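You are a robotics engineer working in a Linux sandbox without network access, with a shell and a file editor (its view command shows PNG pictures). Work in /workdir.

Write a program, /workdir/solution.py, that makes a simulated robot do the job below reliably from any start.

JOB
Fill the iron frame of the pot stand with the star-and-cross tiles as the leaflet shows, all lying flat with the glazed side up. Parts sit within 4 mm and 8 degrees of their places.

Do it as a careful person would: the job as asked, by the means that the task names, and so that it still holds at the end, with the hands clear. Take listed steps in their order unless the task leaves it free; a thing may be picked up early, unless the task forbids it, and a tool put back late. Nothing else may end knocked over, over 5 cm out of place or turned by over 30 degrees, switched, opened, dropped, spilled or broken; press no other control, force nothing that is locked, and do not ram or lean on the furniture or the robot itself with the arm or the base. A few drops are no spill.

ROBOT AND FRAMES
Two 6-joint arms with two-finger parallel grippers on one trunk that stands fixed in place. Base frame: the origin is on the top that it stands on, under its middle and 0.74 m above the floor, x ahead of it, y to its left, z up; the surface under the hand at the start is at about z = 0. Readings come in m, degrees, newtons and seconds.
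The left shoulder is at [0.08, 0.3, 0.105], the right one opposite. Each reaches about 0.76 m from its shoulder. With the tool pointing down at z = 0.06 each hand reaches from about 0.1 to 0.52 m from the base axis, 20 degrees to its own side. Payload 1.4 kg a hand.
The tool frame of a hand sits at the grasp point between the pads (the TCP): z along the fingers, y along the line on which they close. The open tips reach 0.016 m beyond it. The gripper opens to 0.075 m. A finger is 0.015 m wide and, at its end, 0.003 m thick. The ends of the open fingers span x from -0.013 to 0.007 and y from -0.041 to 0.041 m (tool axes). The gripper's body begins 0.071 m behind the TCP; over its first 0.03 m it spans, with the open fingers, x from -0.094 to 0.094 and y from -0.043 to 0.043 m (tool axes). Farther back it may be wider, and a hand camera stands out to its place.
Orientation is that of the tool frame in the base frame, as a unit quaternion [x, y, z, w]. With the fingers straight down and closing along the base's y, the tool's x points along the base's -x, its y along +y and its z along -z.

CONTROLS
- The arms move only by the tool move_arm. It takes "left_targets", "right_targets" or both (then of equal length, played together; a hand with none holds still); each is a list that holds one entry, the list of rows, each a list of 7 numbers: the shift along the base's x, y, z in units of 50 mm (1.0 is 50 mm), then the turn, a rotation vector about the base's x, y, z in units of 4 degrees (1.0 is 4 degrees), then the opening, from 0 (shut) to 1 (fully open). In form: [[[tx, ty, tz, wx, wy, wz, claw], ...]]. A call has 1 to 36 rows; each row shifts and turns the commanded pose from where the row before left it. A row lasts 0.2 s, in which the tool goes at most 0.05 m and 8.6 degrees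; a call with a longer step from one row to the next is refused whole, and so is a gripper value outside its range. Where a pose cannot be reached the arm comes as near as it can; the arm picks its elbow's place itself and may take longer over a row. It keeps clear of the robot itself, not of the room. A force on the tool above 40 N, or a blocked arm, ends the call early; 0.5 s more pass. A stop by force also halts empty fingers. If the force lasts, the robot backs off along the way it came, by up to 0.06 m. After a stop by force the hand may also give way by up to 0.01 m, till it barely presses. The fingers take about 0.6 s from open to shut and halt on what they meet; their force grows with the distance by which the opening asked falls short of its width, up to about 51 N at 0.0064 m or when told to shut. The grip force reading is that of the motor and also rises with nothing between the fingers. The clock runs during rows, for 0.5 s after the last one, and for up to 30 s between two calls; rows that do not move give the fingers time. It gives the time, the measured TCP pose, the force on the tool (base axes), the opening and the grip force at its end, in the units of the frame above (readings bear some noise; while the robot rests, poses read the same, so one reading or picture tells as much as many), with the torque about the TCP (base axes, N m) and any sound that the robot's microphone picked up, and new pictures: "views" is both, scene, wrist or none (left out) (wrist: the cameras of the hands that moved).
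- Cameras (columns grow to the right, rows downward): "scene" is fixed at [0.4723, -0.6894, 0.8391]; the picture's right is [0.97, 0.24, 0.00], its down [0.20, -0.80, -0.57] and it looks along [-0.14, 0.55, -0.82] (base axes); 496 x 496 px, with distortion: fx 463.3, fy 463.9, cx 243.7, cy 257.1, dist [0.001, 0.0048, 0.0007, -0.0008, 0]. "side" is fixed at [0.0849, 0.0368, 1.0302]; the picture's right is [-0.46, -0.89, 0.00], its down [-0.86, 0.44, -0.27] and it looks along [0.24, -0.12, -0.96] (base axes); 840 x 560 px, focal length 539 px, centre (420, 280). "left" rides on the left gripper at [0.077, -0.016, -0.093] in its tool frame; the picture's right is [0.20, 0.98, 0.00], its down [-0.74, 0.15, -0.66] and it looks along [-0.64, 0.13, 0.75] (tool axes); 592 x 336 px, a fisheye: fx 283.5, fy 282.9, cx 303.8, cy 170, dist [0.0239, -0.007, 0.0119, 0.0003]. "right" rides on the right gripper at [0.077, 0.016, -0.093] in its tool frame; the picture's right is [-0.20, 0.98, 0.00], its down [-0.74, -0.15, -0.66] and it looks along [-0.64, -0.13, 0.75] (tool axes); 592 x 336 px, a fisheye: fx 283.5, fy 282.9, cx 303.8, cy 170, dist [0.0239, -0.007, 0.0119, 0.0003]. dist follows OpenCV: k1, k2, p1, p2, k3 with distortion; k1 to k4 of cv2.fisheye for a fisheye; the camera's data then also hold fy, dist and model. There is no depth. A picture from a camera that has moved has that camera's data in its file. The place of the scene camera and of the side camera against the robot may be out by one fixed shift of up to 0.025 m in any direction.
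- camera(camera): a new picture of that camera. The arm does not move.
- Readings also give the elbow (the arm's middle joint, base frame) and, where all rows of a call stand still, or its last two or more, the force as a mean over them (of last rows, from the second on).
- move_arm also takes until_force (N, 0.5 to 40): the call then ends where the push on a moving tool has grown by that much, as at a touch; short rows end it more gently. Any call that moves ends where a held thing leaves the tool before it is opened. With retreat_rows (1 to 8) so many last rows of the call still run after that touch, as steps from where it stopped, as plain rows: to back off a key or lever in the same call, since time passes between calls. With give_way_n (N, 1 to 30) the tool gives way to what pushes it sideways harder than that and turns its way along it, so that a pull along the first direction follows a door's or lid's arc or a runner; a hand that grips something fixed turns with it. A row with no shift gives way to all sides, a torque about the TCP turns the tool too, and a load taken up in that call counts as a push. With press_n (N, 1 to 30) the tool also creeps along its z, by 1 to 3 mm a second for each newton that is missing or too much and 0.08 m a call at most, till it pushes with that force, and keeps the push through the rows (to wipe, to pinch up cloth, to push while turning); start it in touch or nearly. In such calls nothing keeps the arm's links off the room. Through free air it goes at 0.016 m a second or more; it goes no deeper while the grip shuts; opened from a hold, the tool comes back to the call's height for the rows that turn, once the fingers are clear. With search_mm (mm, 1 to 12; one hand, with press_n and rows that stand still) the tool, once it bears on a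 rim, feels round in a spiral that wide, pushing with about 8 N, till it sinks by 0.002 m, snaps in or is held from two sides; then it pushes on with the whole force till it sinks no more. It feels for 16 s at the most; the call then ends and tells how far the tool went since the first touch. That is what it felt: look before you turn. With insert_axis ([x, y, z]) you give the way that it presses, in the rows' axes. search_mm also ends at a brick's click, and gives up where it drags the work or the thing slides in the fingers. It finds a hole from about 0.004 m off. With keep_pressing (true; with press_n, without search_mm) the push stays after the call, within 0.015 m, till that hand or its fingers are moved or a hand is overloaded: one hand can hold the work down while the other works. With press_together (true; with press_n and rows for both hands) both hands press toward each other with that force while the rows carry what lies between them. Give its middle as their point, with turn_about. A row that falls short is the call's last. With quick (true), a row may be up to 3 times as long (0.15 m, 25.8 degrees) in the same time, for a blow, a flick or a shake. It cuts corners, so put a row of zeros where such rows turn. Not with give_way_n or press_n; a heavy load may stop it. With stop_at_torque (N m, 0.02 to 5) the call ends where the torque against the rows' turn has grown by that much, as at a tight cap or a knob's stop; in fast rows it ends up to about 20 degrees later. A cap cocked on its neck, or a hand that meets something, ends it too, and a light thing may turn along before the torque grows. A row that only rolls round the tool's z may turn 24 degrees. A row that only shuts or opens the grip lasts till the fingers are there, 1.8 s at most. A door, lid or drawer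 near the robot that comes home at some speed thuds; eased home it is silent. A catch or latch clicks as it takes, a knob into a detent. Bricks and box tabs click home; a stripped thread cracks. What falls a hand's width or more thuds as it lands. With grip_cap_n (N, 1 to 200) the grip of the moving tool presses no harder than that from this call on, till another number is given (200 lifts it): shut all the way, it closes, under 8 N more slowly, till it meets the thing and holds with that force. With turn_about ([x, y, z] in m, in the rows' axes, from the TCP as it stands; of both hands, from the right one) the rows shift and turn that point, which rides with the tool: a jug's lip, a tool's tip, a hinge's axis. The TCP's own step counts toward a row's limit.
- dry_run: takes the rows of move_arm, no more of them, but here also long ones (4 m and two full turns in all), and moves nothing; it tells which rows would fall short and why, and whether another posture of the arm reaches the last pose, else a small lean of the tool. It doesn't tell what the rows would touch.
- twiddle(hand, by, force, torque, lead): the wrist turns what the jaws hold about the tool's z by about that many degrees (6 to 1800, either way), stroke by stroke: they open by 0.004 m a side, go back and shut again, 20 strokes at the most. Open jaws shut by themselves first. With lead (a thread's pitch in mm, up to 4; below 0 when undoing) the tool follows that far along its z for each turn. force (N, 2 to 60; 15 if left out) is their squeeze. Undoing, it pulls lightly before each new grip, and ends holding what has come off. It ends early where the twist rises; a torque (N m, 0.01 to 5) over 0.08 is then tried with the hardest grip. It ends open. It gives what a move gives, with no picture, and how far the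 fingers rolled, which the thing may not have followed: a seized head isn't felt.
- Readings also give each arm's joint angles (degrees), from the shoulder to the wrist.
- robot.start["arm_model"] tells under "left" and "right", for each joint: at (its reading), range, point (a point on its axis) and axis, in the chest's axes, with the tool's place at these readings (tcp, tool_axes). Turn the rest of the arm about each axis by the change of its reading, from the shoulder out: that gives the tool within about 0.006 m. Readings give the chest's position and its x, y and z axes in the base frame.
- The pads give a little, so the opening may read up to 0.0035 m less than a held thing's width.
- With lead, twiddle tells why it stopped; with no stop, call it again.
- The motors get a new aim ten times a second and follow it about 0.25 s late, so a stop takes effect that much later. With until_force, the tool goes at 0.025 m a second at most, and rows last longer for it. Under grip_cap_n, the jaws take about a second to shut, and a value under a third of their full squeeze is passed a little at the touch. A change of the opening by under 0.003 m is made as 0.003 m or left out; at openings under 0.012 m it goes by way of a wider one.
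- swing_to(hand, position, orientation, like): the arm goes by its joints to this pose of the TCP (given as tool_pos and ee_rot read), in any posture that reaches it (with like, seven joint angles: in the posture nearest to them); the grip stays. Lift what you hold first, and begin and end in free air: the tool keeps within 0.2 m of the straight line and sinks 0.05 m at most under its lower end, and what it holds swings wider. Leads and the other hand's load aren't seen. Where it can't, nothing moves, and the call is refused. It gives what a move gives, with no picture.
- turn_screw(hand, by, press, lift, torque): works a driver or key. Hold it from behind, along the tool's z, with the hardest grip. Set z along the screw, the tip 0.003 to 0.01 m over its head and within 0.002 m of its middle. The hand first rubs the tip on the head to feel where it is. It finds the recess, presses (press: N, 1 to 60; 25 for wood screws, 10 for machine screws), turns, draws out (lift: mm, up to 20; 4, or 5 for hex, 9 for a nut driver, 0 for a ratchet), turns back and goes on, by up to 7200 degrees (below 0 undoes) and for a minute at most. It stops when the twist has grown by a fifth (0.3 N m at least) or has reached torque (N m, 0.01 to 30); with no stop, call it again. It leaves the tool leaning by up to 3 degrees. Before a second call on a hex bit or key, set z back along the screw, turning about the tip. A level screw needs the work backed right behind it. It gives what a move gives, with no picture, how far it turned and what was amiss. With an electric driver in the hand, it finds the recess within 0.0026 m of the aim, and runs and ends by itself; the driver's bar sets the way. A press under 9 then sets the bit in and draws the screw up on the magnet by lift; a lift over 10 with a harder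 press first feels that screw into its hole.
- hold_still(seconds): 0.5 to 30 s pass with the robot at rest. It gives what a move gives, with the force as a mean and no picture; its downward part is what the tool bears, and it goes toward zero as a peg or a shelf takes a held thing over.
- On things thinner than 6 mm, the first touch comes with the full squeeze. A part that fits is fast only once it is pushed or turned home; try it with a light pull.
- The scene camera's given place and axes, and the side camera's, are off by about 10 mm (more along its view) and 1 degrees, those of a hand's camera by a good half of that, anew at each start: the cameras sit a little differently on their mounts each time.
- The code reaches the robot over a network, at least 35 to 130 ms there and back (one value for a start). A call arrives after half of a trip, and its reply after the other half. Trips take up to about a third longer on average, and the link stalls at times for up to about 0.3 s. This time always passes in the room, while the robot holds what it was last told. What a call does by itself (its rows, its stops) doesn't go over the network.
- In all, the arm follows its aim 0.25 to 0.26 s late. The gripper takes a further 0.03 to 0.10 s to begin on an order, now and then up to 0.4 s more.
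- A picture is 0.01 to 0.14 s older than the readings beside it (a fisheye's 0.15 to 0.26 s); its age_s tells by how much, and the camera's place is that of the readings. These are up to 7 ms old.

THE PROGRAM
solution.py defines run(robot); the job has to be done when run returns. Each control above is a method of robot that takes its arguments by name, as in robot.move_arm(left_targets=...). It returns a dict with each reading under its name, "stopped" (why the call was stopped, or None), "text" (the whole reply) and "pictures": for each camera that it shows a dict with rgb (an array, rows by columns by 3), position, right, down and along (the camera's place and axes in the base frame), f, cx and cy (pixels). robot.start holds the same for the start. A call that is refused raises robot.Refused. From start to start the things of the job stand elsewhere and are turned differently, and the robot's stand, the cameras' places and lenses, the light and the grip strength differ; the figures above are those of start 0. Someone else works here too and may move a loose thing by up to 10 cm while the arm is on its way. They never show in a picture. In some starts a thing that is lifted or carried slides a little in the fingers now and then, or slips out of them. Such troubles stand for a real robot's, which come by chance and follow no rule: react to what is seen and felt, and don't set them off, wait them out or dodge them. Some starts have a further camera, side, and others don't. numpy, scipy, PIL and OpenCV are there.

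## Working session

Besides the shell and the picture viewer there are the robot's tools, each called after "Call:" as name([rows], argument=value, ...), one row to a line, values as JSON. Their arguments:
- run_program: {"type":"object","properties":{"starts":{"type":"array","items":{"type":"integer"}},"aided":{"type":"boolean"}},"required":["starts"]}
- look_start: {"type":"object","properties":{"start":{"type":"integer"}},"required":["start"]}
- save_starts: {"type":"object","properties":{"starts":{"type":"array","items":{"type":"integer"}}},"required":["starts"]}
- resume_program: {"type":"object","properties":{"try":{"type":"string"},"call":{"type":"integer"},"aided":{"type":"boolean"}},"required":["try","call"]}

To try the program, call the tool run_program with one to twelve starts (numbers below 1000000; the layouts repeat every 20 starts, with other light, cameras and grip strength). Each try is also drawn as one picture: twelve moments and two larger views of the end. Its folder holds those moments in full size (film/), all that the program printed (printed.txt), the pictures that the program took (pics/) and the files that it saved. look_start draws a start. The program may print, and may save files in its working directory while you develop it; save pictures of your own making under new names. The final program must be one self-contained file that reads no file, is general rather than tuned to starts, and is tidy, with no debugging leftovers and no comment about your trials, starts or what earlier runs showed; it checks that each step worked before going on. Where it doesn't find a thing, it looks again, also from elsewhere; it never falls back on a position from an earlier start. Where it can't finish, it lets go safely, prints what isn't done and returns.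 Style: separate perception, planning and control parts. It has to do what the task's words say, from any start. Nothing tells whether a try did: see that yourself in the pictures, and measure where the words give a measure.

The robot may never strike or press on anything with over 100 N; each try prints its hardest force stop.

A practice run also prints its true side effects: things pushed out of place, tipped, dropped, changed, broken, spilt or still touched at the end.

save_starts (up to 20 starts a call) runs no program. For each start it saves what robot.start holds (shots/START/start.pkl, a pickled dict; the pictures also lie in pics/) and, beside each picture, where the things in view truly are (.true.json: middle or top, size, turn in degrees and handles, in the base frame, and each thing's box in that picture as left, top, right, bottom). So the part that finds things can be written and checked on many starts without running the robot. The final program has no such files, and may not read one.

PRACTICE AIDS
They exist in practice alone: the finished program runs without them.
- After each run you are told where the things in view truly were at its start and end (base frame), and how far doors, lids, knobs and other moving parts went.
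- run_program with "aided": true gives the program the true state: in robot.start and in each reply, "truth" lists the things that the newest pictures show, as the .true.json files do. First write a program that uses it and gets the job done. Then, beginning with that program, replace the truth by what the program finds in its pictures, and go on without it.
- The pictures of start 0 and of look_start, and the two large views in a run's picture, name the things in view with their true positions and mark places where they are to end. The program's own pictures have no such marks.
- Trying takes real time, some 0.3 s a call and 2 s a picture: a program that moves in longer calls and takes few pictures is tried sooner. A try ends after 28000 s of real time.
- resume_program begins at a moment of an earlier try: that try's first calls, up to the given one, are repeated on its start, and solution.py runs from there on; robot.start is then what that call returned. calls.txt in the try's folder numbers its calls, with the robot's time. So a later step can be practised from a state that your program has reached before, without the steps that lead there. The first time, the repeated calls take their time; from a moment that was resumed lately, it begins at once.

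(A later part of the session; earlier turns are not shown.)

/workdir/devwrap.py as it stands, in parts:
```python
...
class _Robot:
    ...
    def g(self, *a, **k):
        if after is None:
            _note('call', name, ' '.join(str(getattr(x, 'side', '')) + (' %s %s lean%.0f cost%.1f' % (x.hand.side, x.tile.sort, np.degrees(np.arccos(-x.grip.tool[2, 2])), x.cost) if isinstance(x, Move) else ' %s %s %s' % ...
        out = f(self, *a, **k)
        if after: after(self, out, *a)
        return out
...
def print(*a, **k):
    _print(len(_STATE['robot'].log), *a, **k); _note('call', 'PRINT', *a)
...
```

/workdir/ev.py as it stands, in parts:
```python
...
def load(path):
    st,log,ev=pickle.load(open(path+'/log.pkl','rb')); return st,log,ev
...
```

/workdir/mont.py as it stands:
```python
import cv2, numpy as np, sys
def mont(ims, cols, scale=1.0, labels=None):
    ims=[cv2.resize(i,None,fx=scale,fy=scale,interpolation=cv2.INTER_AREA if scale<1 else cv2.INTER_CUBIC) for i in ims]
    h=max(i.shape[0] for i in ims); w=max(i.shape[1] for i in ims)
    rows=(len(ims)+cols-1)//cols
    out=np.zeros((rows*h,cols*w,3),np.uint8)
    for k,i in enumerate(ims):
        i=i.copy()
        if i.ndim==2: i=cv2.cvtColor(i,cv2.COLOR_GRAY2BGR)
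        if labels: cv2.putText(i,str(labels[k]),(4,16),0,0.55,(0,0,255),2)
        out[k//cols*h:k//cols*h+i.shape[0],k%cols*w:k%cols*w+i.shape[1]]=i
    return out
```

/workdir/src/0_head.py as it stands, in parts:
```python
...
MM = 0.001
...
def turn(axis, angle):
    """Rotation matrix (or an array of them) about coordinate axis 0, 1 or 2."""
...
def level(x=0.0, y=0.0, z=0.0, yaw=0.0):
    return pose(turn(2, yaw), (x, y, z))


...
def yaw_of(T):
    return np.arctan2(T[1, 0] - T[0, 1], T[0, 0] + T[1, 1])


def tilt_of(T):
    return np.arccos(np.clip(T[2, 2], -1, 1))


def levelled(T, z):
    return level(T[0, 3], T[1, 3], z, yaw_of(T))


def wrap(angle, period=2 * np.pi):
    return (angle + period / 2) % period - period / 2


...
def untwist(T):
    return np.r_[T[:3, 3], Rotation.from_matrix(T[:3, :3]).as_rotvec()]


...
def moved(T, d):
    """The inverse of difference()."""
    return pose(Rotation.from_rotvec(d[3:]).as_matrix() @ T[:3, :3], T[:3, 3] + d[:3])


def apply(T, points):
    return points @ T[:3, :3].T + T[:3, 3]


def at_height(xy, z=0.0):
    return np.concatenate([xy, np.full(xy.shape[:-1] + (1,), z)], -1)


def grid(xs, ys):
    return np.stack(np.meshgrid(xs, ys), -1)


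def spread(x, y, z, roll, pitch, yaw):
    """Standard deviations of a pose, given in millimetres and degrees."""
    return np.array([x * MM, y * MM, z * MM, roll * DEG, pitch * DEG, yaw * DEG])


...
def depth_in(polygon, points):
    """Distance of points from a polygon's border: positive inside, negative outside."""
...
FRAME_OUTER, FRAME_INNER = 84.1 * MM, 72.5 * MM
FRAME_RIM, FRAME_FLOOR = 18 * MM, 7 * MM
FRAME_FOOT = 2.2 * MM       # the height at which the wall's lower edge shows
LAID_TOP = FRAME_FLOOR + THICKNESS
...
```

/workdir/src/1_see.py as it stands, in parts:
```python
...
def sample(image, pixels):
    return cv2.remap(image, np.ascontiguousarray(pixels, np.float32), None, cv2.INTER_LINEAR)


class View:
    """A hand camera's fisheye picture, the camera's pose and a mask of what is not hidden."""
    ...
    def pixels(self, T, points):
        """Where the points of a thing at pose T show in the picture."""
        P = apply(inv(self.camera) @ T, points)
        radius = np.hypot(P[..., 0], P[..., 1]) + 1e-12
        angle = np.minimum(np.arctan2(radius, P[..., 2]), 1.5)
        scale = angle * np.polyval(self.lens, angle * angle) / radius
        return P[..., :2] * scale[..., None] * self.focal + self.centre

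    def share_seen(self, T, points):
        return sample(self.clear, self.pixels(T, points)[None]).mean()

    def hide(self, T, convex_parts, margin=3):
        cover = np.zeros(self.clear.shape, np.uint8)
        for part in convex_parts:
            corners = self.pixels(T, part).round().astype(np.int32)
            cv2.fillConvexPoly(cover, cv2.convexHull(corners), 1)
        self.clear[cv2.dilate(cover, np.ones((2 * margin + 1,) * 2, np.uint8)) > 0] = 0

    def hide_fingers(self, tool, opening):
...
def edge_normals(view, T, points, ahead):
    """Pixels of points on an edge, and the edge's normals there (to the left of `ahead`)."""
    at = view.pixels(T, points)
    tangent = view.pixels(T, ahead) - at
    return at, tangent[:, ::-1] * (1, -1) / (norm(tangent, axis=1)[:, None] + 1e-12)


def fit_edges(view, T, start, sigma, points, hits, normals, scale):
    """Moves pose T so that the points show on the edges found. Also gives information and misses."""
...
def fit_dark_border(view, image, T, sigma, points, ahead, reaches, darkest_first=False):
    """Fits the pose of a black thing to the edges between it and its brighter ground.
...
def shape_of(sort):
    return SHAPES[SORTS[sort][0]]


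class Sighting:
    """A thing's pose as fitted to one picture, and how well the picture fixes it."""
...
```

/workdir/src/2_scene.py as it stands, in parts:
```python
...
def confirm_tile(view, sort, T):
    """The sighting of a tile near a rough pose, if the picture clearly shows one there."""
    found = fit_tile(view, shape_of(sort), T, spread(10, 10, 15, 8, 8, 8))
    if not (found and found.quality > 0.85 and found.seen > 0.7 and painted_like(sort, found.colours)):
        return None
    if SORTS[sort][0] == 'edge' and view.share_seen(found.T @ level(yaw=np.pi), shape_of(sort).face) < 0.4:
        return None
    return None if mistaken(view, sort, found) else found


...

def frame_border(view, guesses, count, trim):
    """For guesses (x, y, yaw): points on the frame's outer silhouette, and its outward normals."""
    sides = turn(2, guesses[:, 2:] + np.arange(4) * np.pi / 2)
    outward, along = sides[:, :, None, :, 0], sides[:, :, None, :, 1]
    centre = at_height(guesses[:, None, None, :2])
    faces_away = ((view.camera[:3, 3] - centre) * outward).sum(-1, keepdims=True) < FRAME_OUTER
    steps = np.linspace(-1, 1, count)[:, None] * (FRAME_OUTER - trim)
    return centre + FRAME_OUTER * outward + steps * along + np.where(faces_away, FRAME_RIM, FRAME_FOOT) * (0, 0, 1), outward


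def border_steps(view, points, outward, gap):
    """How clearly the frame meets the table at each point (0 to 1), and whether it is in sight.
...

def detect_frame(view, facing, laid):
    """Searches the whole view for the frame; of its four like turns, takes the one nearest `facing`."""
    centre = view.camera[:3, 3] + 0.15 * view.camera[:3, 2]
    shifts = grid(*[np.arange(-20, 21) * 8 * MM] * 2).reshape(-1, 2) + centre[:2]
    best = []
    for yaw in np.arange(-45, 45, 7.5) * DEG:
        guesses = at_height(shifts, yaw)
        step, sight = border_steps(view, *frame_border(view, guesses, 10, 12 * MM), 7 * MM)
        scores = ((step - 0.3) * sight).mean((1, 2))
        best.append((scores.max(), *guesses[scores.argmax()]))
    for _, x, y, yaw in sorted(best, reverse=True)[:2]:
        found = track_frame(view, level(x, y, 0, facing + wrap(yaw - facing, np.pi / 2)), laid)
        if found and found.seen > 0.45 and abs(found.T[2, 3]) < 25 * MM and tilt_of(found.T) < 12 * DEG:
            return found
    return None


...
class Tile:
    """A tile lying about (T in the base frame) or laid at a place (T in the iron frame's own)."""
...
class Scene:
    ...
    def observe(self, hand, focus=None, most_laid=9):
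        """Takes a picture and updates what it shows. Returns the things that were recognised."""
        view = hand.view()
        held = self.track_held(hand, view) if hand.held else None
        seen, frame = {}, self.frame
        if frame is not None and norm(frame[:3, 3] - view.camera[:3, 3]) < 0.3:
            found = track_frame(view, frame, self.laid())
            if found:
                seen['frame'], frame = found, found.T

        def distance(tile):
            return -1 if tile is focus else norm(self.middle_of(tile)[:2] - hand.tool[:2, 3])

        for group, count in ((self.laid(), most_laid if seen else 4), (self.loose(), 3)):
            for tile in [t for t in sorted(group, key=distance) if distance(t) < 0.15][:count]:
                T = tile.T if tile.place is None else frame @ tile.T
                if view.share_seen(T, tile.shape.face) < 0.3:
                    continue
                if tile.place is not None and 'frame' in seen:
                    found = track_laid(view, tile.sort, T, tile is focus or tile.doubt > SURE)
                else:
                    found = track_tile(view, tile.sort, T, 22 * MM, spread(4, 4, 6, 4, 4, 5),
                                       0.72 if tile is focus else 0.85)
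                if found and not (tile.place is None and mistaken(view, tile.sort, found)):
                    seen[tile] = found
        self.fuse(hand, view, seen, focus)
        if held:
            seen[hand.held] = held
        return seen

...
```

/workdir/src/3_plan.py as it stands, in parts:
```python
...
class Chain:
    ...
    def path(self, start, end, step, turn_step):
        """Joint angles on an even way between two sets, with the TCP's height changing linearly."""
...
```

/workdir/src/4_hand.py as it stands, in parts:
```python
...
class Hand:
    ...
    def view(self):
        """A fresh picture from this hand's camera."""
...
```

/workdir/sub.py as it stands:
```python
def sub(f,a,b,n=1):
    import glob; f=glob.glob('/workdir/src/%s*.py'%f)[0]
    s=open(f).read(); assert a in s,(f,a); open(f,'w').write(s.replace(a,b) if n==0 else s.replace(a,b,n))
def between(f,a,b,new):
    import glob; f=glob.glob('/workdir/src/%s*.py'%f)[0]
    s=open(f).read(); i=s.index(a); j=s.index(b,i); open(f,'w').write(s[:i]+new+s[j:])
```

View /workdir/v/a.png

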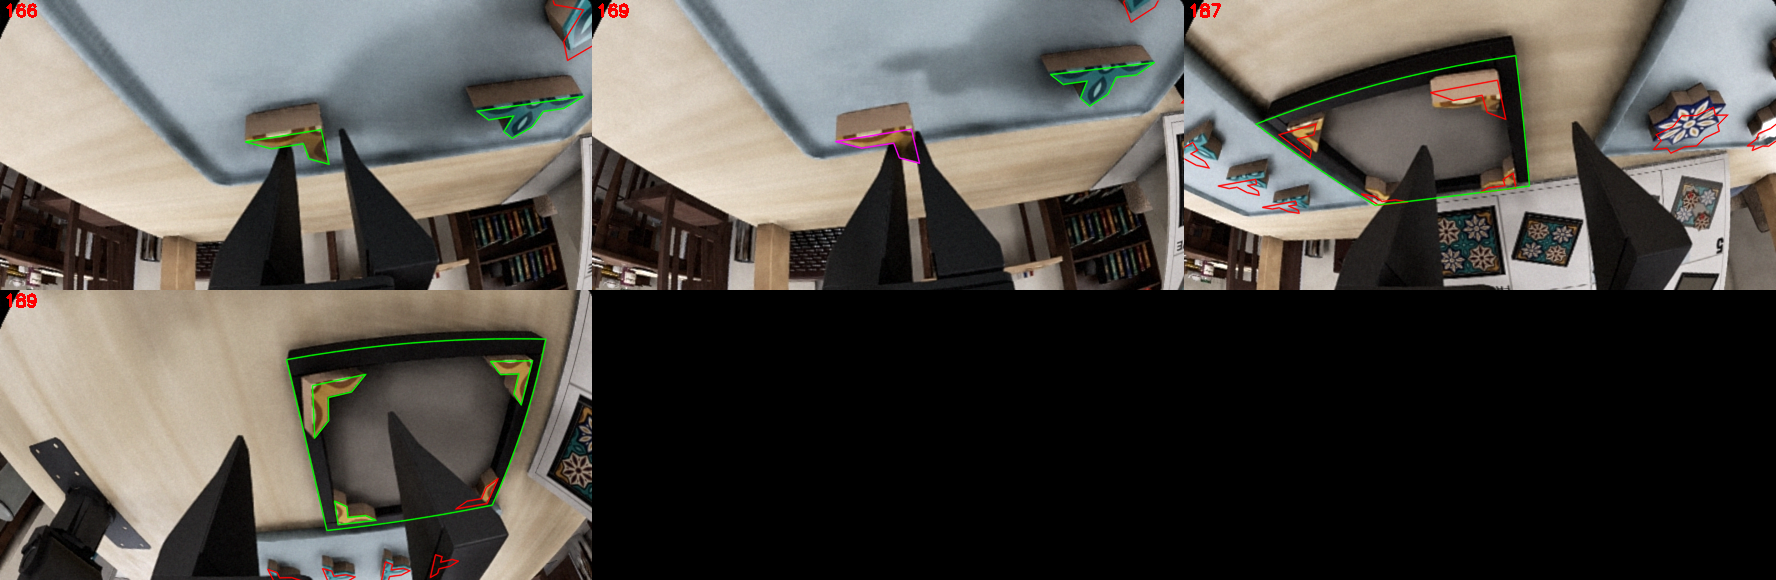

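```bash
cd /workdir && cat dev.py t9.py t10.py; ls runs; du -sh runs
```

```text
import pickle,time,glob,json,sys
for _f in sorted(glob.glob('/workdir/src/[0-9]*.py')): exec(compile(open(_f).read(),_f,'exec'))
from mont import mont
np.set_printoptions(precision=2,suppress=True,linewidth=200)
def draw(im,uv,col=(0,0,255),sc=1,closed=True):
    cv2.polylines(im,[np.round(((uv+.5)*sc-.5)*16).astype(np.int32)],closed,col,1,cv2.LINE_AA,4)
def big(v,sc=1): return cv2.resize(np.clip(v.rgb,0,255).astype(np.uint8)[...,::-1],None,fx=sc,fy=sc,interpolation=cv2.INTER_CUBIC)
def truth_pose(t):
    if 'tray' in t['name'] or 'leaflet' in t['name']: return None,None
    if 'frame' in t['name']: return 'frame',level(*t['centre'][:2],0,np.radians(t['yaw'])+np.pi/2)
    s=t['name'][:-5]; T=level(*t['centre'][:2],t['centre'][2]+.008,np.radians(t['yaw'])); o=shape_of(s).outline
    return s,T@level(*-(o.min(0)+o.max(0))/2)
def toolpose(rep,side): return pose(Rotation.from_quat(rep[side+'_ee_rot']).as_matrix(),rep[side+'_tool_pos'])
from ev import *
def viewof(log,e):
    o=e[3]; side,pc=pic(log,e[0]-1); v=View(pc,o['tool']@o['mount']); v.hide_fingers(o['tool'],log[e[0]-1][1][side+'_gripper_width'])
    if o['held']: v.hide(o['tool']@o['load'],shape_of(o['held']).solid)
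    return v
def laidof(e):
    o=e[3]; return [Tile(s,inv(o['frame'])@T,False) for s,T,pl,fl,sn in o['tiles'] if pl is not None]
if __name__=='__main__':
  rng=np.random.default_rng(0)
  for p in sys.argv[1:]:
    st,log,ev=load('runs/'+p); out=[]; good=0; T=0
    for e in ev:
        if e[2]!='obs' or e[3]['frame'] is None or norm(e[3]['frame'][:2,3]-e[3]['tool'][:2,3])>.13: continue
        v=viewof(log,e); F=e[3]['frame']; t0=time.time(); L=laidof(e); f=track_frame(v,F,L); T+=time.time()-t0; n=0; c0=v.camera
        if f:
            for k in range(3):
                v.camera=moved(c0,spread(5,5,2,1,1,2)*rng.normal(size=6)); g=track_frame(v,F,L)
                n+=0 if g is None else 1 if norm((inv(v.camera)@g.T)[:3,3]-(inv(c0)@f.T)[:3,3])<.0015 else 100
        if n==3 and f.quality>.6: good+=1
        else: out.append('%d:%s'%(e[0],'--' if f is None else '%.2f/%.1f/%d'%(f.quality,f.seen,n)))
    print(p,'%.2fs'%(T/(good+len(out))),'good',good,' '.join(out))
from t9 import *
import dev
ims=[];SC=2
_f=dev.fit_dark_border; _e=dev.fit_edges
rec={}; last={}
def spy(view,im,T,sigma,points,ahead,reaches,**k):
    out=_f(view,im,T,sigma,points,ahead,reaches,**k); rec[id(out[0])]=(points.copy(),last['h'],out); return out
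def spy2(view,T,start,sigma,points,hits,normals,scale):
    out=_e(view,T,start,sigma,points,hits,normals,scale); last['h']=(hits,out[2]); return out
dev.fit_dark_border=spy; dev.fit_edges=spy2
for a in sys.argv[1:]:
    p,i=a.split(':'); i=int(i)
    st,log,ev=load('runs/'+p); rec.clear()
    e=[e for e in ev if e[2]=='obs' and e[0]==i][0]
    v=viewof(log,e); f=track_frame(v,e[3]['frame']); im=big(v,SC); im[cv2.resize(v.clear,None,fx=SC,fy=SC)<.5]//=2
    print(a,[[int(x) for x in r[2][2:]] for r in rec.values()],f and f.quality)
    if rec:
        pts,h,out=rec[id(f.T)] if f else list(rec.values())[0]
        for u in v.pixels(out[0],pts): cv2.circle(im,tuple(np.round(u*SC+.5).astype(int)),0,(255,255,0),-1)
        for u,m in zip(*h): cv2.circle(im,tuple(np.round(u*SC+.5).astype(int)),1,(0,255,0) if abs(m)<.8 else (0,0,255),-1)
    ims.append(im[:570,330:])
cv2.imwrite('v/a.png',mont(ims,2))
002_start1
003_start1
004_start14
004_start2
004_start5
004_start6
005_start2
006_start14
006_start2
006_start7
007_start1
007_start14
007_start2
007_start7
008_start1
008_start14
008_start3
008_start7
009_start0
009_start10
009_start11
009_start4
009_start8
009_start9
010_start0
010_start10
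010_start9
2.8G	runs
```

```bash
cd /workdir && python t10.py 010_start9:172 010_start9:187 010_start9:777 010_start9:823 2>&1 | tail -8; sed -i 's/\[\[int(x) for x in r\[2\]\[2:\]\] for r in rec.values()\]/[[int(x.sum()) for x in r[2][2:]] for r in rec.values()]/; s/track_frame(v,e\[3\]\[.frame.\]);/track_frame(v,e[3]["frame"],laidof(e));/' t10.py;  python t10.py 010_start9:172 010_start9:187 010_start9:777 010_start9:823 2>&1 | tail -8
```

```text
Traceback (most recent call last):
  File "/workdir/t10.py", line 16, in <module>
    print(a,[[int(x) for x in r[2][2:]] for r in rec.values()],f and f.quality)
              ~~~^^^
TypeError: only length-1 arrays can be converted to Python scalars
010_start9:172 [[112, 9, 125], [89, 32, 128], [112, 9, 125], [112, 9, 125], [92, 31, 128]] 0.4753971877914052
010_start9:187 [[120, 9, 131], [95, 35, 131], [120, 9, 131], [120, 9, 131], [89, 40, 131]] 0.47710911570346337
010_start9:777 [[43, 3, 55], [43, 3, 55], [43, 3, 55], [43, 3, 55], [43, 3, 55], [43, 3, 55], [43, 3, 55], [43, 3, 55]] 0.6994819328738654
010_start9:823 [[48, 1, 54], [49, 2, 56], [49, 1, 54]] 0.8594975792417362
```

View /workdir/v/a.png

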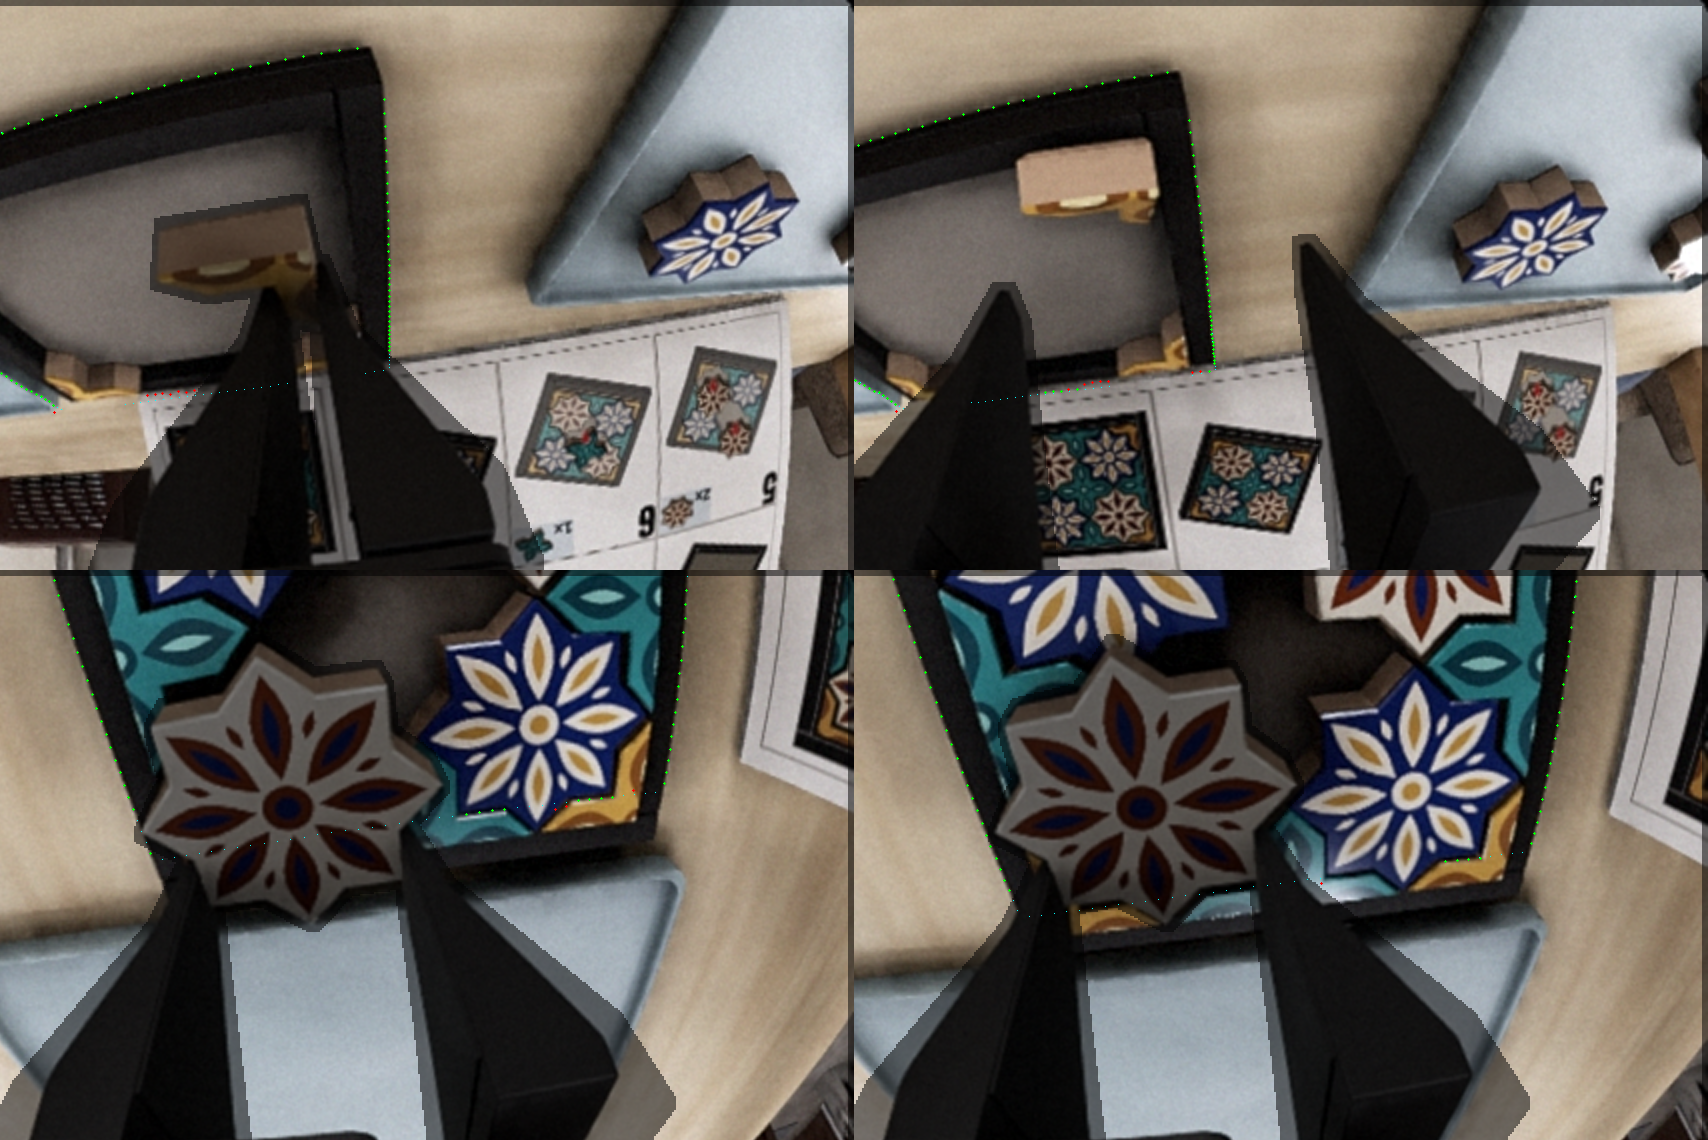

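```bash
cd /workdir && cat > mkset.py <<'E'
from t9 import *
import os
os.makedirs('set',exist_ok=True)
for p in sorted(glob.glob('runs/0*')):
    if p[5:8]<'007' or os.path.exists('set/'+p[5:]+'.pkl') or not os.path.exists(p+'/log.pkl'): continue
    st,log,ev=load(p); out=[]
    for e in ev:
        if e[2]!='obs' or e[3]['frame'] is None or norm(e[3]['frame'][:2,3]-e[3]['tool'][:2,3])>.13: continue
        o=e[3]; side,pc=list(log[e[0]-1][1]['pictures'].items())[0]
        out.append(dict(run=p[5:],call=e[0],o=o,pic=pc,opening=log[e[0]-1][1][side+'_gripper_width']))
    pickle.dump(out,open('set/'+p[5:]+'.pkl','wb')); print(p,len(out))
E
cat > ds.py <<'E'
from ev import *
def items(pat='*',every=1):
    for f in sorted(glob.glob('set/%s.pkl'%pat)):
        for it in pickle.load(open(f,'rb'))[::every]: yield it
def item(a):
    r,c=a.split(':'); return [i for i in items(r) if i['call']==int(c)][0]
def view_of(it):
    o=it['o']; v=View(dict(it['pic'],rgb=cv2.imdecode(it['pic']['rgb'],1)),o['tool']@o['mount']); v.hide_fingers(o['tool'],it['opening'])
    if o['held']: v.hide(o['tool']@o['load'],shape_of(o['held']).solid)
    return v
def laid_of(it):
    o=it['o']; out=[]
    for s,T,pl,fl,sn in o['tiles']:
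        if pl is not None:
            t=Tile(s,inv(o['frame'])@T,False); t.place=pl; t.flat=fl; t.was_seen=sn; out.append(t)
    return out
def trusted(it):
    o=it['o']; q=[s[2] for s in o['seen'] if s[0]=='frame']; n=sum(1 for t in o['tiles'] if t[2] is not None and t[4])
    return bool(q) and (n>=2 or q[0]>.8)
E
python mkset.py | awk '{printf "%s %s; ", $1,$2}'; cat > t28.py <<'E'
from ds import *
# mean profiles across the inner edges
prof={}
steps=np.arange(-8,8.1,.5)
for it in items(every=2):
    L=laid_of(it)
    if not trusted(it) or len(L)>4: continue
    v=view_of(it); F=it['o']['frame']; eye=(inv(F)@v.camera)[:3,3]; bright=np.percentile(v.grey[::8,::8],85)
    for k in range(4):
        R=turn(2,k*np.pi/2); e=eye@R; inside=e[0]<FRAME_INNER; z=FRAME_FLOOR if inside else FRAME_RIM
        P=np.array([[[FRAME_INNER-s*MM,y,z] for s in steps] for y in np.linspace(-22,22,9)*MM])@R.T
        px=v.pixels(F,P); ok=sample(v.clear,px).min(1)>.99
        if ok.sum()<5: continue
        d=FRAME_INNER-e[0]; key=('top' if not inside else 'foot<40' if d<.04 else 'foot<100' if d<.1 else 'foot far')
        prof.setdefault(key,[]).append(sample(v.grey,px)[ok].mean(0)/bright)
for k,p in prof.items():
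    p=np.array(p); g=np.diff(cv2.GaussianBlur(p,(5,1),1),axis=1); at=steps[g.argmax(1)]+.25
    print(k,len(p),'edge at',np.percentile(at,[5,25,50,75,95]),'contrast',np.percentile(p[:,22]-p[:,10],[5,50,95]).round(2)); print('  ',(np.median(p,0)[::2]*100).round())
E
python t28.py
```

```text
runs/007_start1 54; runs/007_start14 44; runs/007_start2 125; runs/007_start7 14; runs/008_start1 214; runs/008_start14 101; runs/008_start3 106; runs/008_start7 460; runs/009_start0 63; runs/009_start10 209; runs/009_start11 129; runs/009_start4 140; runs/009_start8 104; runs/009_start9 155; runs/010_start0 124; runs/010_start10 106; runs/010_start9 184; foot far 350 edge at [-1.75 -1.25 -0.75 -0.25 -0.25] contrast [0.17 0.27 0.36]
   [ 2.  2.  2.  2.  2.  2.  4. 12. 22. 27. 30. 31. 33. 35. 37. 39. 40.]
foot<40 57 edge at [-3.85 -0.25 -0.25  0.25  0.75] contrast [0.01 0.11 0.22]
   [17. 17. 17. 16. 18. 16. 14. 11. 17. 26. 28. 29. 31. 33. 37. 42. 43.]
top 229 edge at [-2.25 -1.25 -0.75 -0.25  3.75] contrast [0.05 0.18 0.36]
   [15. 15. 15. 15. 15. 15. 14. 19. 25. 28. 29. 32. 34. 37. 39. 41. 43.]
foot<100 82 edge at [-0.75 -0.75 -0.25 -0.25  0.25] contrast [0.14 0.22 0.29]
   [16. 15. 11.  6.  2.  2.  2.  4. 15. 22. 23. 26. 28. 30. 32. 33. 35.]
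```

```bash
cd /workdir && cat > t29.py <<'E'
from ev import *
for p in sorted(glob.glob('runs/0*')):
    if p[5:8]<'008': continue
    st,log,ev=load(p); F={'left':[],'right':[]}
    for e in ev:
        if e[2]=='obs' and any(s[0]=='frame' and s[2]>.7 for s in e[3]['seen']): F[e[3]['side']].append([*e[3]['frame'][:2,3]*1e3,yaw_of(e[3]['frame'])*57.3])
    r=np.array(F['right']); m=np.median(r,0); l=np.array(F['left']).reshape(-1,3)
    print(p[5:],'right range',np.percentile(r-m,[1,99],axis=0).round(0).T.tolist(),'left',len(l),(np.median(l,0)-m).round(1) if len(l) else '')
E
python t29.py; cat sub.py
```

```text
008_start1 right range [[-2.0, 4.0], [-4.0, 10.0], [-1.0, 0.0]] left 0 
008_start14 right range [[-3.0, 1.0], [-7.0, 7.0], [-0.0, 0.0]] left 17 [ -4.  -18.2  -0.3]
008_start3 right range [[-3.0, 4.0], [-6.0, 5.0], [-0.0, 0.0]] left 0 
008_start7 right range [[-2.0, 4.0], [-4.0, 4.0], [-0.0, 0.0]] left 0 
009_start0 right range [[-2.0, 2.0], [-3.0, 4.0], [-1.0, 0.0]] left 1 [ 4.3 -1.9 -0.6]
009_start10 right range [[-3.0, 3.0], [-3.0, 4.0], [-0.0, 0.0]] left 5 [ -5.3 -12.3  -1.4]
009_start11 right range [[-12.0, 9.0], [-7.0, 3.0], [-0.0, 0.0]] left 0 
009_start4 right range [[-7.0, 5.0], [-5.0, 4.0], [-0.0, 0.0]] left 9 [0.5 5.5 4.4]
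009_start8 right range [[-3.0, 1.0], [-6.0, 4.0], [-0.0, 1.0]] left 2 [ -5.4 -16.6  -1.5]
009_start9 right range [[-2.0, 2.0], [-2.0, 4.0], [-0.0, 1.0]] left 0 
010_start0 right range [[-2.0, 2.0], [-4.0, 6.0], [-0.0, 0.0]] left 1 [ 1.7  0.9 -0.9]
010_start10 right range [[-4.0, 3.0], [-3.0, 3.0], [-0.0, 0.0]] left 0 
010_start9 right range [[-3.0, 2.0], [-4.0, 19.0], [-0.0, 0.0]] left 0 
def sub(f,a,b,n=1):
    import glob; f=glob.glob('/workdir/src/%s*.py'%f)[0]
    s=open(f).read(); assert a in s,(f,a); open(f,'w').write(s.replace(a,b) if n==0 else s.replace(a,b,n))
def between(f,a,b,new):
    import glob; f=glob.glob('/workdir/src/%s*.py'%f)[0]
    s=open(f).read(); i=s.index(a); j=s.index(b,i); open(f,'w').write(s[:i]+new+s[j:])
```

```bash
cd /workdir && cat > t30.py <<'E'
from ds import *
import collections
acc=collections.defaultdict(list)
for it in items(every=4):
    if not trusted(it): continue
    v=view_of(it); F=it['o']['frame']; b,o=(a[0] for a in frame_border(v,np.r_[F[:2,3],yaw_of(F)][None],20,5*MM))
    px=v.pixels(np.eye(4),b+3*MM*o); ok=sample(v.clear,px)>.99; r=sample(v.warmth,px)/(sample(v.grey,px)+10)
    for k in range(4): acc[it['run'],k]+=list(r[k][ok[k]])
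for run in sorted({r for r,k in acc}): print(run.ljust(12),*['%s %s'%('far left near right'.split()[k],np.percentile(acc[run,k],[5,50,95]).round(2)) for k in range(4) if len(acc[run,k])])
E
python t30.py
```

```text
007_start1   far [0.12 0.24 0.29] left [0.14 0.24 0.29] near [0.09 0.22 0.3 ] right [0.12 0.21 0.3 ]
007_start14  far [-0.07  0.11  0.3 ] left [-0.09 -0.08  0.25] near [0.11 0.26 0.32] right [0.22 0.25 0.29]
007_start2   far [0.18 0.27 0.32] left [0.18 0.28 0.33] near [0.21 0.28 0.33] right [0.21 0.29 0.37]
007_start7   far [0.11 0.33 0.37] left [0.16 0.36 0.42] near [0.18 0.26 0.36] right [0.22 0.31 0.4 ]
008_start1   far [0.09 0.22 0.28] left [0.13 0.18 0.26] near [0.12 0.15 0.28] right [0.13 0.24 0.32]
008_start14  far [0.09 0.22 0.29] left [0.08 0.22 0.28] near [0.11 0.21 0.3 ] right [0.11 0.22 0.31]
008_start3   far [0.23 0.28 0.32] left [0.12 0.32 0.4 ] near [0.14 0.25 0.31] right [0.15 0.25 0.32]
008_start7   far [0.29 0.38 0.41] left [0.33 0.38 0.43] near [0.22 0.27 0.33] right [0.17 0.23 0.38]
009_start0   far [0.21 0.27 0.35] left [0.14 0.21 0.3 ] near [0.16 0.26 0.31] right [0.14 0.25 0.3 ]
009_start10  far [0.16 0.34 0.38] left [0.18 0.34 0.39] near [0.18 0.31 0.37] right [0.19 0.33 0.4 ]
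009_start11  far [0.12 0.23 0.28] left [0.09 0.21 0.29] near [0.12 0.2  0.33] right [0.17 0.26 0.33]
009_start4   far [0.13 0.34 0.39] left [0.26 0.34 0.38] near [0.2  0.31 0.37] right [0.15 0.32 0.41]
009_start8   far [0.19 0.31 0.36] left [0.19 0.29 0.38] near [0.13 0.23 0.27] right [0.15 0.25 0.33]
009_start9   far [0.17 0.28 0.35] left [0.11 0.22 0.31] near [0.17 0.23 0.3 ] right [-0.05  0.33  0.43]
010_start0   far [0.14 0.25 0.32] left [0.07 0.22 0.31] near [0.15 0.22 0.3 ] right [0.13 0.26 0.32]
010_start10  far [0.16 0.35 0.4 ] left [0.19 0.3  0.38] near [0.2  0.3  0.37] right [0.19 0.32 0.4 ]
010_start9   far [0.23 0.3  0.34] left [0.19 0.28 0.35] near [0.17 0.22 0.29] right [-0.22  0.32  0.8 ]
```

```bash
cd /workdir && cp -r src src_bak3 && cat > e1.py <<'E'
from sub import *
between('2','def frame_border(','def detect_frame(','''def wall_edges(eye, count, trim):
    """The wall's silhouettes as seen from an eye (or an array of them), in the frame's own axes.

    Returns points indexed by side, edge (outer, inner) and number, and the directions off the wall.
    """
    sides = turn(2, np.arange(4) * np.pi / 2)[:, None, None]
    outward, along = sides[..., 0], sides[..., 1]
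    half, foot, rim = np.array([[FRAME_OUTER, FRAME_INNER], [FRAME_FOOT, FRAME_RIM],
                                [FRAME_RIM, FRAME_FLOOR]])[..., None, None]
    outside = (outward * eye[..., None, None, None, :]).sum(-1, keepdims=True) > half
    line = half * outward + np.linspace(-1, 1, count)[:, None] * (half - trim) * along
    return line + np.where(outside, foot, rim) * (0, 0, 1), outward * np.array([1, -1])[:, None, None]


def unhidden(eye, points, laid):
    """Which points of the wall's edges show clear of the laid tiles and of the other walls."""
    heights = np.array([FRAME_RIM, FRAME_FLOOR, 12 * MM, LAID_TOP + MM])[:, None, None, None, None]
    sight_line = points + (eye - points) * (heights - points[..., 2:]) / (eye[2] - points[..., 2:])
    bare = (np.abs(sight_line[0, ..., :2]).max(-1) < FRAME_INNER + MM) | (points[..., 2] != FRAME_FLOOR)
    for tile in laid:
        bare &= depth_in(tile.shape.outline, apply(inv(tile.T), sight_line)[..., :2]).max(0) < -2.5 * MM
    return bare


def wall_steps(view, points, off, gap):
    """How clearly the wall ends at each point (0 to 1), and whether that is in sight.

    The wall is black, or grey in glare. The table is brighter and warmer, the frame's floor a little brighter.
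    """
    on, beside = (view.pixels(np.eye(4), points + side * gap * off).reshape(len(points), -1, 2) for side in (-1, 1))
    brighter, warmer = (np.clip((sample(image, beside) - sample(image, on)).reshape(points.shape[:-1])
                                / max(10, 0.55 * np.percentile(image[::8, ::8], 85)), -0.3, 1)
                        for image in (view.grey, view.warmth))
    step = np.clip(np.array([[0.45], [3]]) * brighter + np.array([[0.55], [0]]) * warmer, 0, 1)
    return step, (sample(view.clear, on) * sample(view.clear, beside)).reshape(step.shape)


def side_candidates(view, points, off, bare):
    """For each of the frame's sides its best two lines, as (score, offsets from the expected one)."""
    shifts = np.arange(-36, 37)
    step, sight = wall_steps(view, points + shifts.reshape(-1, 1, 1, 1, 1) * MM * off[:, :1], off, 1.5 * MM)
    weight = sight * (0.3 + 0.7 * bare) * np.array([[1], [0.7]])
    evidence, sight = ((step - 0.25) * weight).sum(2), sight.sum(2)
    count = points.shape[2]
    lines = grid(np.arange(-26, 27), np.arange(-9, 10)).reshape(-1, 2) @ [np.ones(count), np.linspace(-1, 1, count)]
    cells = np.round(lines).astype(int) - shifts[0], slice(None), np.arange(count)
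    candidates = []
    for side, score in enumerate(evidence[cells].sum(1).T - 0.08 * np.abs(lines).mean(1)):
        best = score.argmax()
        weights = sight[cells[0][best], side, cells[2]] + 1e-3
        other = np.where(np.abs(lines - lines[best]) @ weights > 4 * weights.sum(), score, -np.inf).argmax()
        found = [(score[k], lines[k] * MM) for k in (best, other) if score[k] > max(1.5, 0.25 * score[best])]
        candidates.append(found + [(0, np.full(count, np.nan))])
    return candidates


def fit_frame(view, T, laid, points, off, bare, offsets):
    """Fits the frame's pose to one line for each side, then to the edges close by."""
    def ahead(at, normals):
        return at + MM * normals[..., [1, 0, 2]] * (1, -1, 0)

    start, sigma = T, spread(12, 12, 4, 2, 2, 4)
    found = apply(T, points + np.nan_to_num(offsets)[:, None, :, None] * off[:, :1])
    used = bare & np.isfinite(offsets)[:, None] & view.shows(np.eye(4), found)
    if used.sum() < 25:
        return None
    hits, normals = edge_normals(view, np.eye(4), found[used], ahead(found, off @ T[:3, :3].T)[used])
    T = fit_edges(view, T, T, sigma, points[used], hits, normals, 24)[0]
    eye = (inv(T) @ view.camera)[:3, 3]
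    points, off = wall_edges(eye, points.shape[2], 4 * MM)
    bare = unhidden(eye, points, laid) & view.shows(T, points)
    # Beside a tray the wall merges with the tray's shadow, so its outer edge counts only against the table.
    beside = view.pixels(T, points[:, 0] + 4 * MM * off[:, 0])
    used = bare.copy()
    used[:, 0] &= sample(view.warmth, beside) > 0.06 * (sample(view.grey, beside) + 10)
    if used.sum() < 25:
        return None
    T, information, matched, missed, _ = fit_dark_border(
        view, 0.7 * view.grey + view.warmth, T, sigma, points[used], ahead(points, off)[used], (5, 3, 2, 2))
    surprise = norm(untwist(inv(start) @ T)[2:5] / sigma[2:5]) ** 2
    quality = (matched.sum() - missed.sum() - 2 * surprise) / (used.sum() + 0.4 * (bare & ~used).sum())
    return Sighting(T, information, quality, matched.sum() / bare[:, 0].size)


def track_frame(view, expected, laid=()):
    """Finds the frame's sides near where they are expected, and the pose that explains them best."""
    T = levelled(expected, 0)
    eye = (inv(T) @ view.camera)[:3, 3]
    points, off = wall_edges(eye, 40, 4 * MM)
    bare = unhidden(eye, points, laid)
    choices = itertools.product(*side_candidates(view, apply(T, points), off @ T[:3, :3].T, bare))
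    fits = []
    for lines in sorted(choices, key=lambda lines: -sum(score for score, _ in lines))[:8]:
        found = fit_frame(view, T, laid, points, off, bare, np.array([line for _, line in lines]))
        if found and found.quality > 0.45 and found.seen > 0.18:
            fits.append(found)
            if found.quality > 0.85:
                break
    return max(fits, key=lambda found: found.quality * (1 + found.seen), default=None)


''')
sub('2','''        guesses = at_height(shifts, yaw)
        step, sight = border_steps(view, *frame_border(view, guesses, 10, 12 * MM), 7 * MM)
        scores = ((step - 0.3) * sight).mean((1, 2))
        best.append((scores.max(), *guesses[scores.argmax()]))
''','''        R = turn(2, yaw)
        points, off = wall_edges((view.camera[:3, 3] - shifts) @ R, 10, 12 * MM)
        step, sight = wall_steps(view, points @ R.T + shifts[:, None, None, None], off @ R.T, 7 * MM)
        scores = ((step - 0.3) * sight)[:, :, 0].mean((1, 2))
        best.append((scores.max(), *shifts[scores.argmax(), :2], yaw))
''')
sub('2','''    shifts = grid(*[np.arange(-20, 21) * 8 * MM] * 2).reshape(-1, 2) + centre[:2]
''','''    shifts = at_height(grid(*[np.arange(-20, 21) * 8 * MM] * 2).reshape(-1, 2) + centre[:2])
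''')
sub('1','''    def share_seen(self, T, points):
        return sample(self.clear, self.pixels(T, points)[None]).mean()
''','''    def shows(self, T, points):
        return sample(self.clear, self.pixels(T, points).reshape(1, -1, 2)).reshape(points.shape[:-1]) > 0.99
''')
sub('2','view.share_seen(found.T @ level(yaw=np.pi), shape_of(sort).face) < 0.4','view.shows(found.T @ level(yaw=np.pi), shape_of(sort).face).mean() < 0.4')
sub('2','view.share_seen(T, tile.shape.face) < 0.3','view.shows(T, tile.shape.face).mean() < 0.3')
E
python e1.py; cat > t31.py <<'E'
from ds import *
from multiprocessing import Pool
cv2.setNumThreads(1)
def job(it):
    rng=np.random.default_rng(it['call']); v=view_of(it); F=it['o']['frame']; L=laid_of(it); c0=v.camera; out=[]
    for k in range(2):
        v.camera=moved(c0,k*spread(7,7,2,1,1,2)*rng.normal(size=6)); t0=time.time(); g=track_frame(v,F,L); dt=time.time()-t0
        if g is None: out.append([np.nan]*7+[dt]); continue
        # error at the work point (the frame's point under the tool)
        G=c0@inv(v.camera)@g.T; w=apply(inv(F),it['o']['tool'][:3,3]); w[2]=.02; d=apply(G,w)-apply(F,w)
        C=inv(g.information[:2,:2]+np.eye(2))
        out.append([norm(d[:2])*1e3,d[2]*1e3,tilt_of(G)*57.3,wrap(yaw_of(G)-yaw_of(F))*57.3,g.quality,g.seen,np.sqrt(np.linalg.eigvalsh(C)[1])*1e3,dt])
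    return it['run'],it['call'],trusted(it),len(L),np.array(out)
if __name__=='__main__':
    with Pool(2) as P: R=list(P.imap(job,items(sys.argv[1],int(sys.argv[2])),8))
    pickle.dump(R,open('t31.pkl','wb'))
    for name,sel in (('<=4',lambda r:r[3]<=4),('5-8',lambda r:4<r[3]<=8),('>8',lambda r:r[3]>8)):
        A=np.concatenate([r[4] for r in R if r[2] and sel(r)]); ok=np.isfinite(A[:,0]); B=A[ok]; deg=B[:,6]>1
        print(name,len(A),'none',(~ok).sum(),'degenerate',deg.sum(),'bad',((B[:,0]>2.5)|(abs(B[:,1])>3))[~deg].sum(),'xy',np.percentile(B[~deg,0],[50,90,99]),'z',np.percentile(B[~deg,1],[1,10,50,90,99]),'q',np.percentile(B[:,4],[1,10,50]),'t %.2f'%A[:,7].mean())
    bad=['%s:%d(%d)%s'%(r[0],r[1],r[3],'' if r[2] else '?')+''.join('-' if np.isnan(a[0]) else 'D' if a[6]>1 else '[%.0f %.0f q%.1f]'%(a[0],a[1],a[4]) if a[0]>2.5 or abs(a[1])>3 else '.' for a in r[4]) for r in R if r[2] and not np.all((r[4][:,0]<2.5)&(abs(r[4][:,1])<3))]
    print(len(bad),' '.join(bad[::max(1,len(bad)//45)]).replace('_start','_'))
E
time python t31.py '*' 3
```

```text
<=4 362 none 2 degenerate 0 bad 31 xy [1.23 2.45 5.59] z [-1.7  -0.51  0.59  1.39  4.97] q [0.5  0.65 0.79] t 0.15
5-8 754 none 16 degenerate 3 bad 38 xy [1.17 1.84 5.93] z [-4.53 -0.52  0.89  1.12  1.47] q [0.5  0.69 0.83] t 0.12
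>8 302 none 1 degenerate 15 bad 11 xy [0.34 1.24 3.87] z [-3.43 -0.33  0.25  0.79  1.32] q [0.52 0.79 0.96] t 0.07
76 007_1:177(3)[3 1 q0.6][3 1 q0.6] 007_1:193(4)[3 0 q0.8][3 0 q0.8] 007_14:62(0)[3 6 q0.7][3 6 q0.7] 007_14:105(0).[3 2 q0.7] 007_14:198(2)[5 5 q0.6][5 5 q0.5] 007_14:213(2)[3 3 q0.6][3 3 q0.5] 007_14:230(2)[3 4 q0.5][4 5 q0.6] 007_14:245(2)[3 3 q0.5][5 5 q0.5] 007_14:262(2)[5 5 q0.5][5 5 q0.5] 007_14:277(2)[5 4 q0.5]- 007_14:294(2)[6 4 q0.5][6 4 q0.5] 007_14:311(2)[3 3 q0.5]- 007_2:129(2)[3 1 q0.7][3 1 q0.8] 007_2:144(3)[14 1 q0.8][3 1 q0.7] 007_2:169(3).[3 1 q0.6] 007_2:566(9)DD 008_1:799(7)[3 2 q0.6][3 2 q0.6] 008_1:958(7).[14 0 q0.6] 008_14:384(8).[4 -3 q0.8] 008_14:560(11)DD 008_14:596(11)DD 008_3:443(8)[4 -2 q0.8][6 -3 q0.7] 008_3:459(8)-- 008_3:472(8)-[4 -2 q0.7] 008_3:491(9).[9 -6 q0.8] 008_3:525(9).[1 -5 q0.9] 008_7:1244(6).[11 -11 q0.6] 008_7:1787(7).[6 11 q0.6] 008_7:2233(7)[3 1 q0.8][3 1 q0.7] 008_7:2335(7)[3 1 q0.8][3 1 q0.8] 008_7:2843(7).[4 -9 q0.7] 009_10:285(3).[5 -6 q0.8] 009_10:785(6).[5 -6 q0.8] 009_10:899(6).[1 -4 q0.7] 009_10:935(6).[1 -7 q0.7] 009_10:1028(6).- 009_10:1073(7).[8 -5 q0.8] 009_10:1097(7).[5 -4 q0.6] 009_10:1115(7).[1 -3 q0.8] 009_10:1129(7).[6 -5 q0.6] 009_10:1157(7).[8 -3 q0.7] 009_10:1181(7).[1 -4 q0.8] 009_11:442(9).[6 -3 q0.7] 009_11:515(8).[8 -6 q0.9] 009_11:842(9).- 009_4:355(8).D 009_4:837(10)[3 3 q0.7][4 -3 q0.6] 009_4:921(10).[1 -3 q0.9] 009_4:981(10)[2 -3 q0.9][2 -3 q0.8] 009_8:272(4)[3 1 q0.7][3 1 q0.7] 009_8:531(9)DD 009_8:559(9)DD 009_9:325(6).[3 3 q0.7] 009_9:447(7).[6 -4 q0.8] 009_9:496(7)-- 009_9:508(7)-- 009_9:516(5)[4 -1 q0.5]. 009_9:527(5)[4 -1 q0.7][3 -4 q0.6] 009_9:608(6).- 009_9:638(6)-- 009_9:659(6)-- 009_9:691(6).- 009_9:712(6)-- 009_9:869(6).[3 1 q0.5] 009_9:944(6).[3 -1 q0.5] 009_9:986(6)[3 -1 q0.6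][3 -1 q0.6] 009_9:998(6).[7 -4 q0.5] 009_9:1019(6).[3 -0 q0.5] 010_0:48(0).[3 -0 q0.8] 010_0:539(3).[10 -3 q0.7] 010_10:776(12).[4 -0 q0.8] 010_9:328(6)[3 -3 q0.7][3 -4 q0.7] 010_9:434(8).[3 -9 q0.7] 010_9:540(9).[3 -1 q0.8] 010_9:831(11).D 010_9:959(10).[3 -3 q0.8]
real	1m40.830s
user	3m17.806s
sys	0m0.642s
```

```bash
cd /workdir && cat > t32.py <<'E'
from ds import *
import dev
rows={k:[] for k in ('outer rim','outer foot','inner rim','inner foot')}
for it in items(every=3):
    L=laid_of(it)
    if not trusted(it) or sum(t.was_seen for t in L)<2: continue
    v=view_of(it); F=it['o']['frame']; eye=(inv(F)@v.camera)[:3,3]; P,off=wall_edges(eye,40,4*MM); bare=unhidden(eye,P,L)&v.shows(F,P)
    im=.7*v.grey+v.warmth
    for k in range(4):
        for j in range(2):
            m=bare[k,j]
            if m.sum()<6: continue
            p=P[k,j][m]; o=off[k,j,0]; at,n=edge_normals(v,F,p,p+MM*o[[1,0,2]]*(1,-1,0)); steps=np.arange(-4,4.01,.25)
            prof=sample(im,at[:,None]+steps[:,None]*n[:,None]).mean(0); g=np.gradient(cv2.GaussianBlur(prof[None],(13,1),2)[0]); i=g[2:-2].argmax()+2
            a,b,c=g[i-1:i+2]; s=steps[i]+.25*(c-a)/(2*(2*b-a-c)+1e-9)
            dx=((v.pixels(F,p+MM*off[k,0,0])-at)*n).sum(1).mean(); dz=((v.pixels(F,p+(0,0,MM))-at)*n).sum(1).mean()
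            rows[('outer ','inner ')[j]+('rim' if p[0,2]==FRAME_RIM else 'foot')].append((s,dx,dz,b*4))
for k,r in rows.items():
    r=np.array(r); w=np.ones(len(r))
    for _ in range(10):
        x=np.linalg.lstsq(r[:,1:3]*w[:,None],r[:,0]*w,rcond=None)[0]; e=r[:,0]-r[:,1:3]@x; w=1/(1+(e/.5)**2)
    print(k,len(r),'px',np.percentile(r[:,0],[5,25,50,75,95]),'fit out,z mm',x,'resid',np.percentile(e,[5,25,50,75,95]),'slope',np.percentile(r[:,3],[5,25,50]).round())
E
python t32.py
```

```text
outer rim 1476 px [-0.22  0.26  0.67  0.84  1.06] fit out,z mm [0.43 0.15] resid [-0.9  -0.37 -0.04  0.15  0.33] slope [13. 28. 37.]
outer foot 348 px [-0.09  0.92  1.82  2.16  2.65] fit out,z mm [ 0.39 -2.33] resid [-1.82 -0.32 -0.02  0.1   0.2 ] slope [16. 19. 21.]
inner rim 316 px [-2.95 -2.42 -1.63  0.09  2.92] fit out,z mm [-0.   -2.79] resid [-0.67 -0.15  0.14  1.15  4.9 ] slope [1. 3. 4.]
inner foot 299 px [-3.22 -0.78 -0.5  -0.04  3.09] fit out,z mm [0.27 0.26] resid [-2.76 -0.3  -0.01  0.41  3.61] slope [ 1.  5. 10.]
```

```bash
cd /workdir && sed -i "s/items(every=3)/items('01*')/; s/sum(t.was_seen for t in L)<2/sum(t.was_seen for t in L)<1/" t32.py && python t32.py; sed -i 's/im=.7\*v.grey+v.warmth/im=v.grey/' t32.py; python t32.py
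```

```text
outer rim 945 px [-0.74 -0.24 -0.06  0.06  0.31] fit out,z mm [-0.05 -0.02] resid [-0.66 -0.16  0.01  0.14  0.4 ] slope [ 6. 29. 37.]
outer foot 160 px [-0.48 -0.21 -0.07  0.05  0.23] fit out,z mm [-0.07 -0.14] resid [-0.39 -0.16 -0.    0.12  0.32] slope [17. 20. 23.]
inner rim 98 px [-1.4  -0.78 -0.01  0.86  2.7 ] fit out,z mm [-0.48 -2.01] resid [-0.6  -0.16  0.01  0.25  2.75] slope [1. 3. 6.]
inner foot 298 px [-0.93 -0.6  -0.34  0.01  0.78] fit out,z mm [-0.26  0.68] resid [-0.46 -0.18  0.01  0.24  0.87] slope [ 6. 11. 13.]
outer rim 945 px [-0.68 -0.22 -0.05  0.08  0.42] fit out,z mm [-0.05 -0.01] resid [-0.62 -0.16  0.01  0.14  0.51] slope [ 5. 30. 40.]
outer foot 160 px [-0.48 -0.21 -0.06  0.07  0.24] fit out,z mm [-0.06 -0.1 ] resid [-0.42 -0.16 -0.01  0.12  0.31] slope [16. 21. 24.]
inner rim 98 px [-1.46 -0.75 -0.07  0.72  1.42] fit out,z mm [-0.49 -2.02] resid [-0.68 -0.2   0.02  0.34  0.94] slope [2. 3. 6.]
inner foot 298 px [-0.92 -0.58 -0.34 -0.01  0.8 ] fit out,z mm [-0.27  0.68] resid [-0.43 -0.16  0.01  0.23  0.82] slope [ 8. 12. 16.]
```

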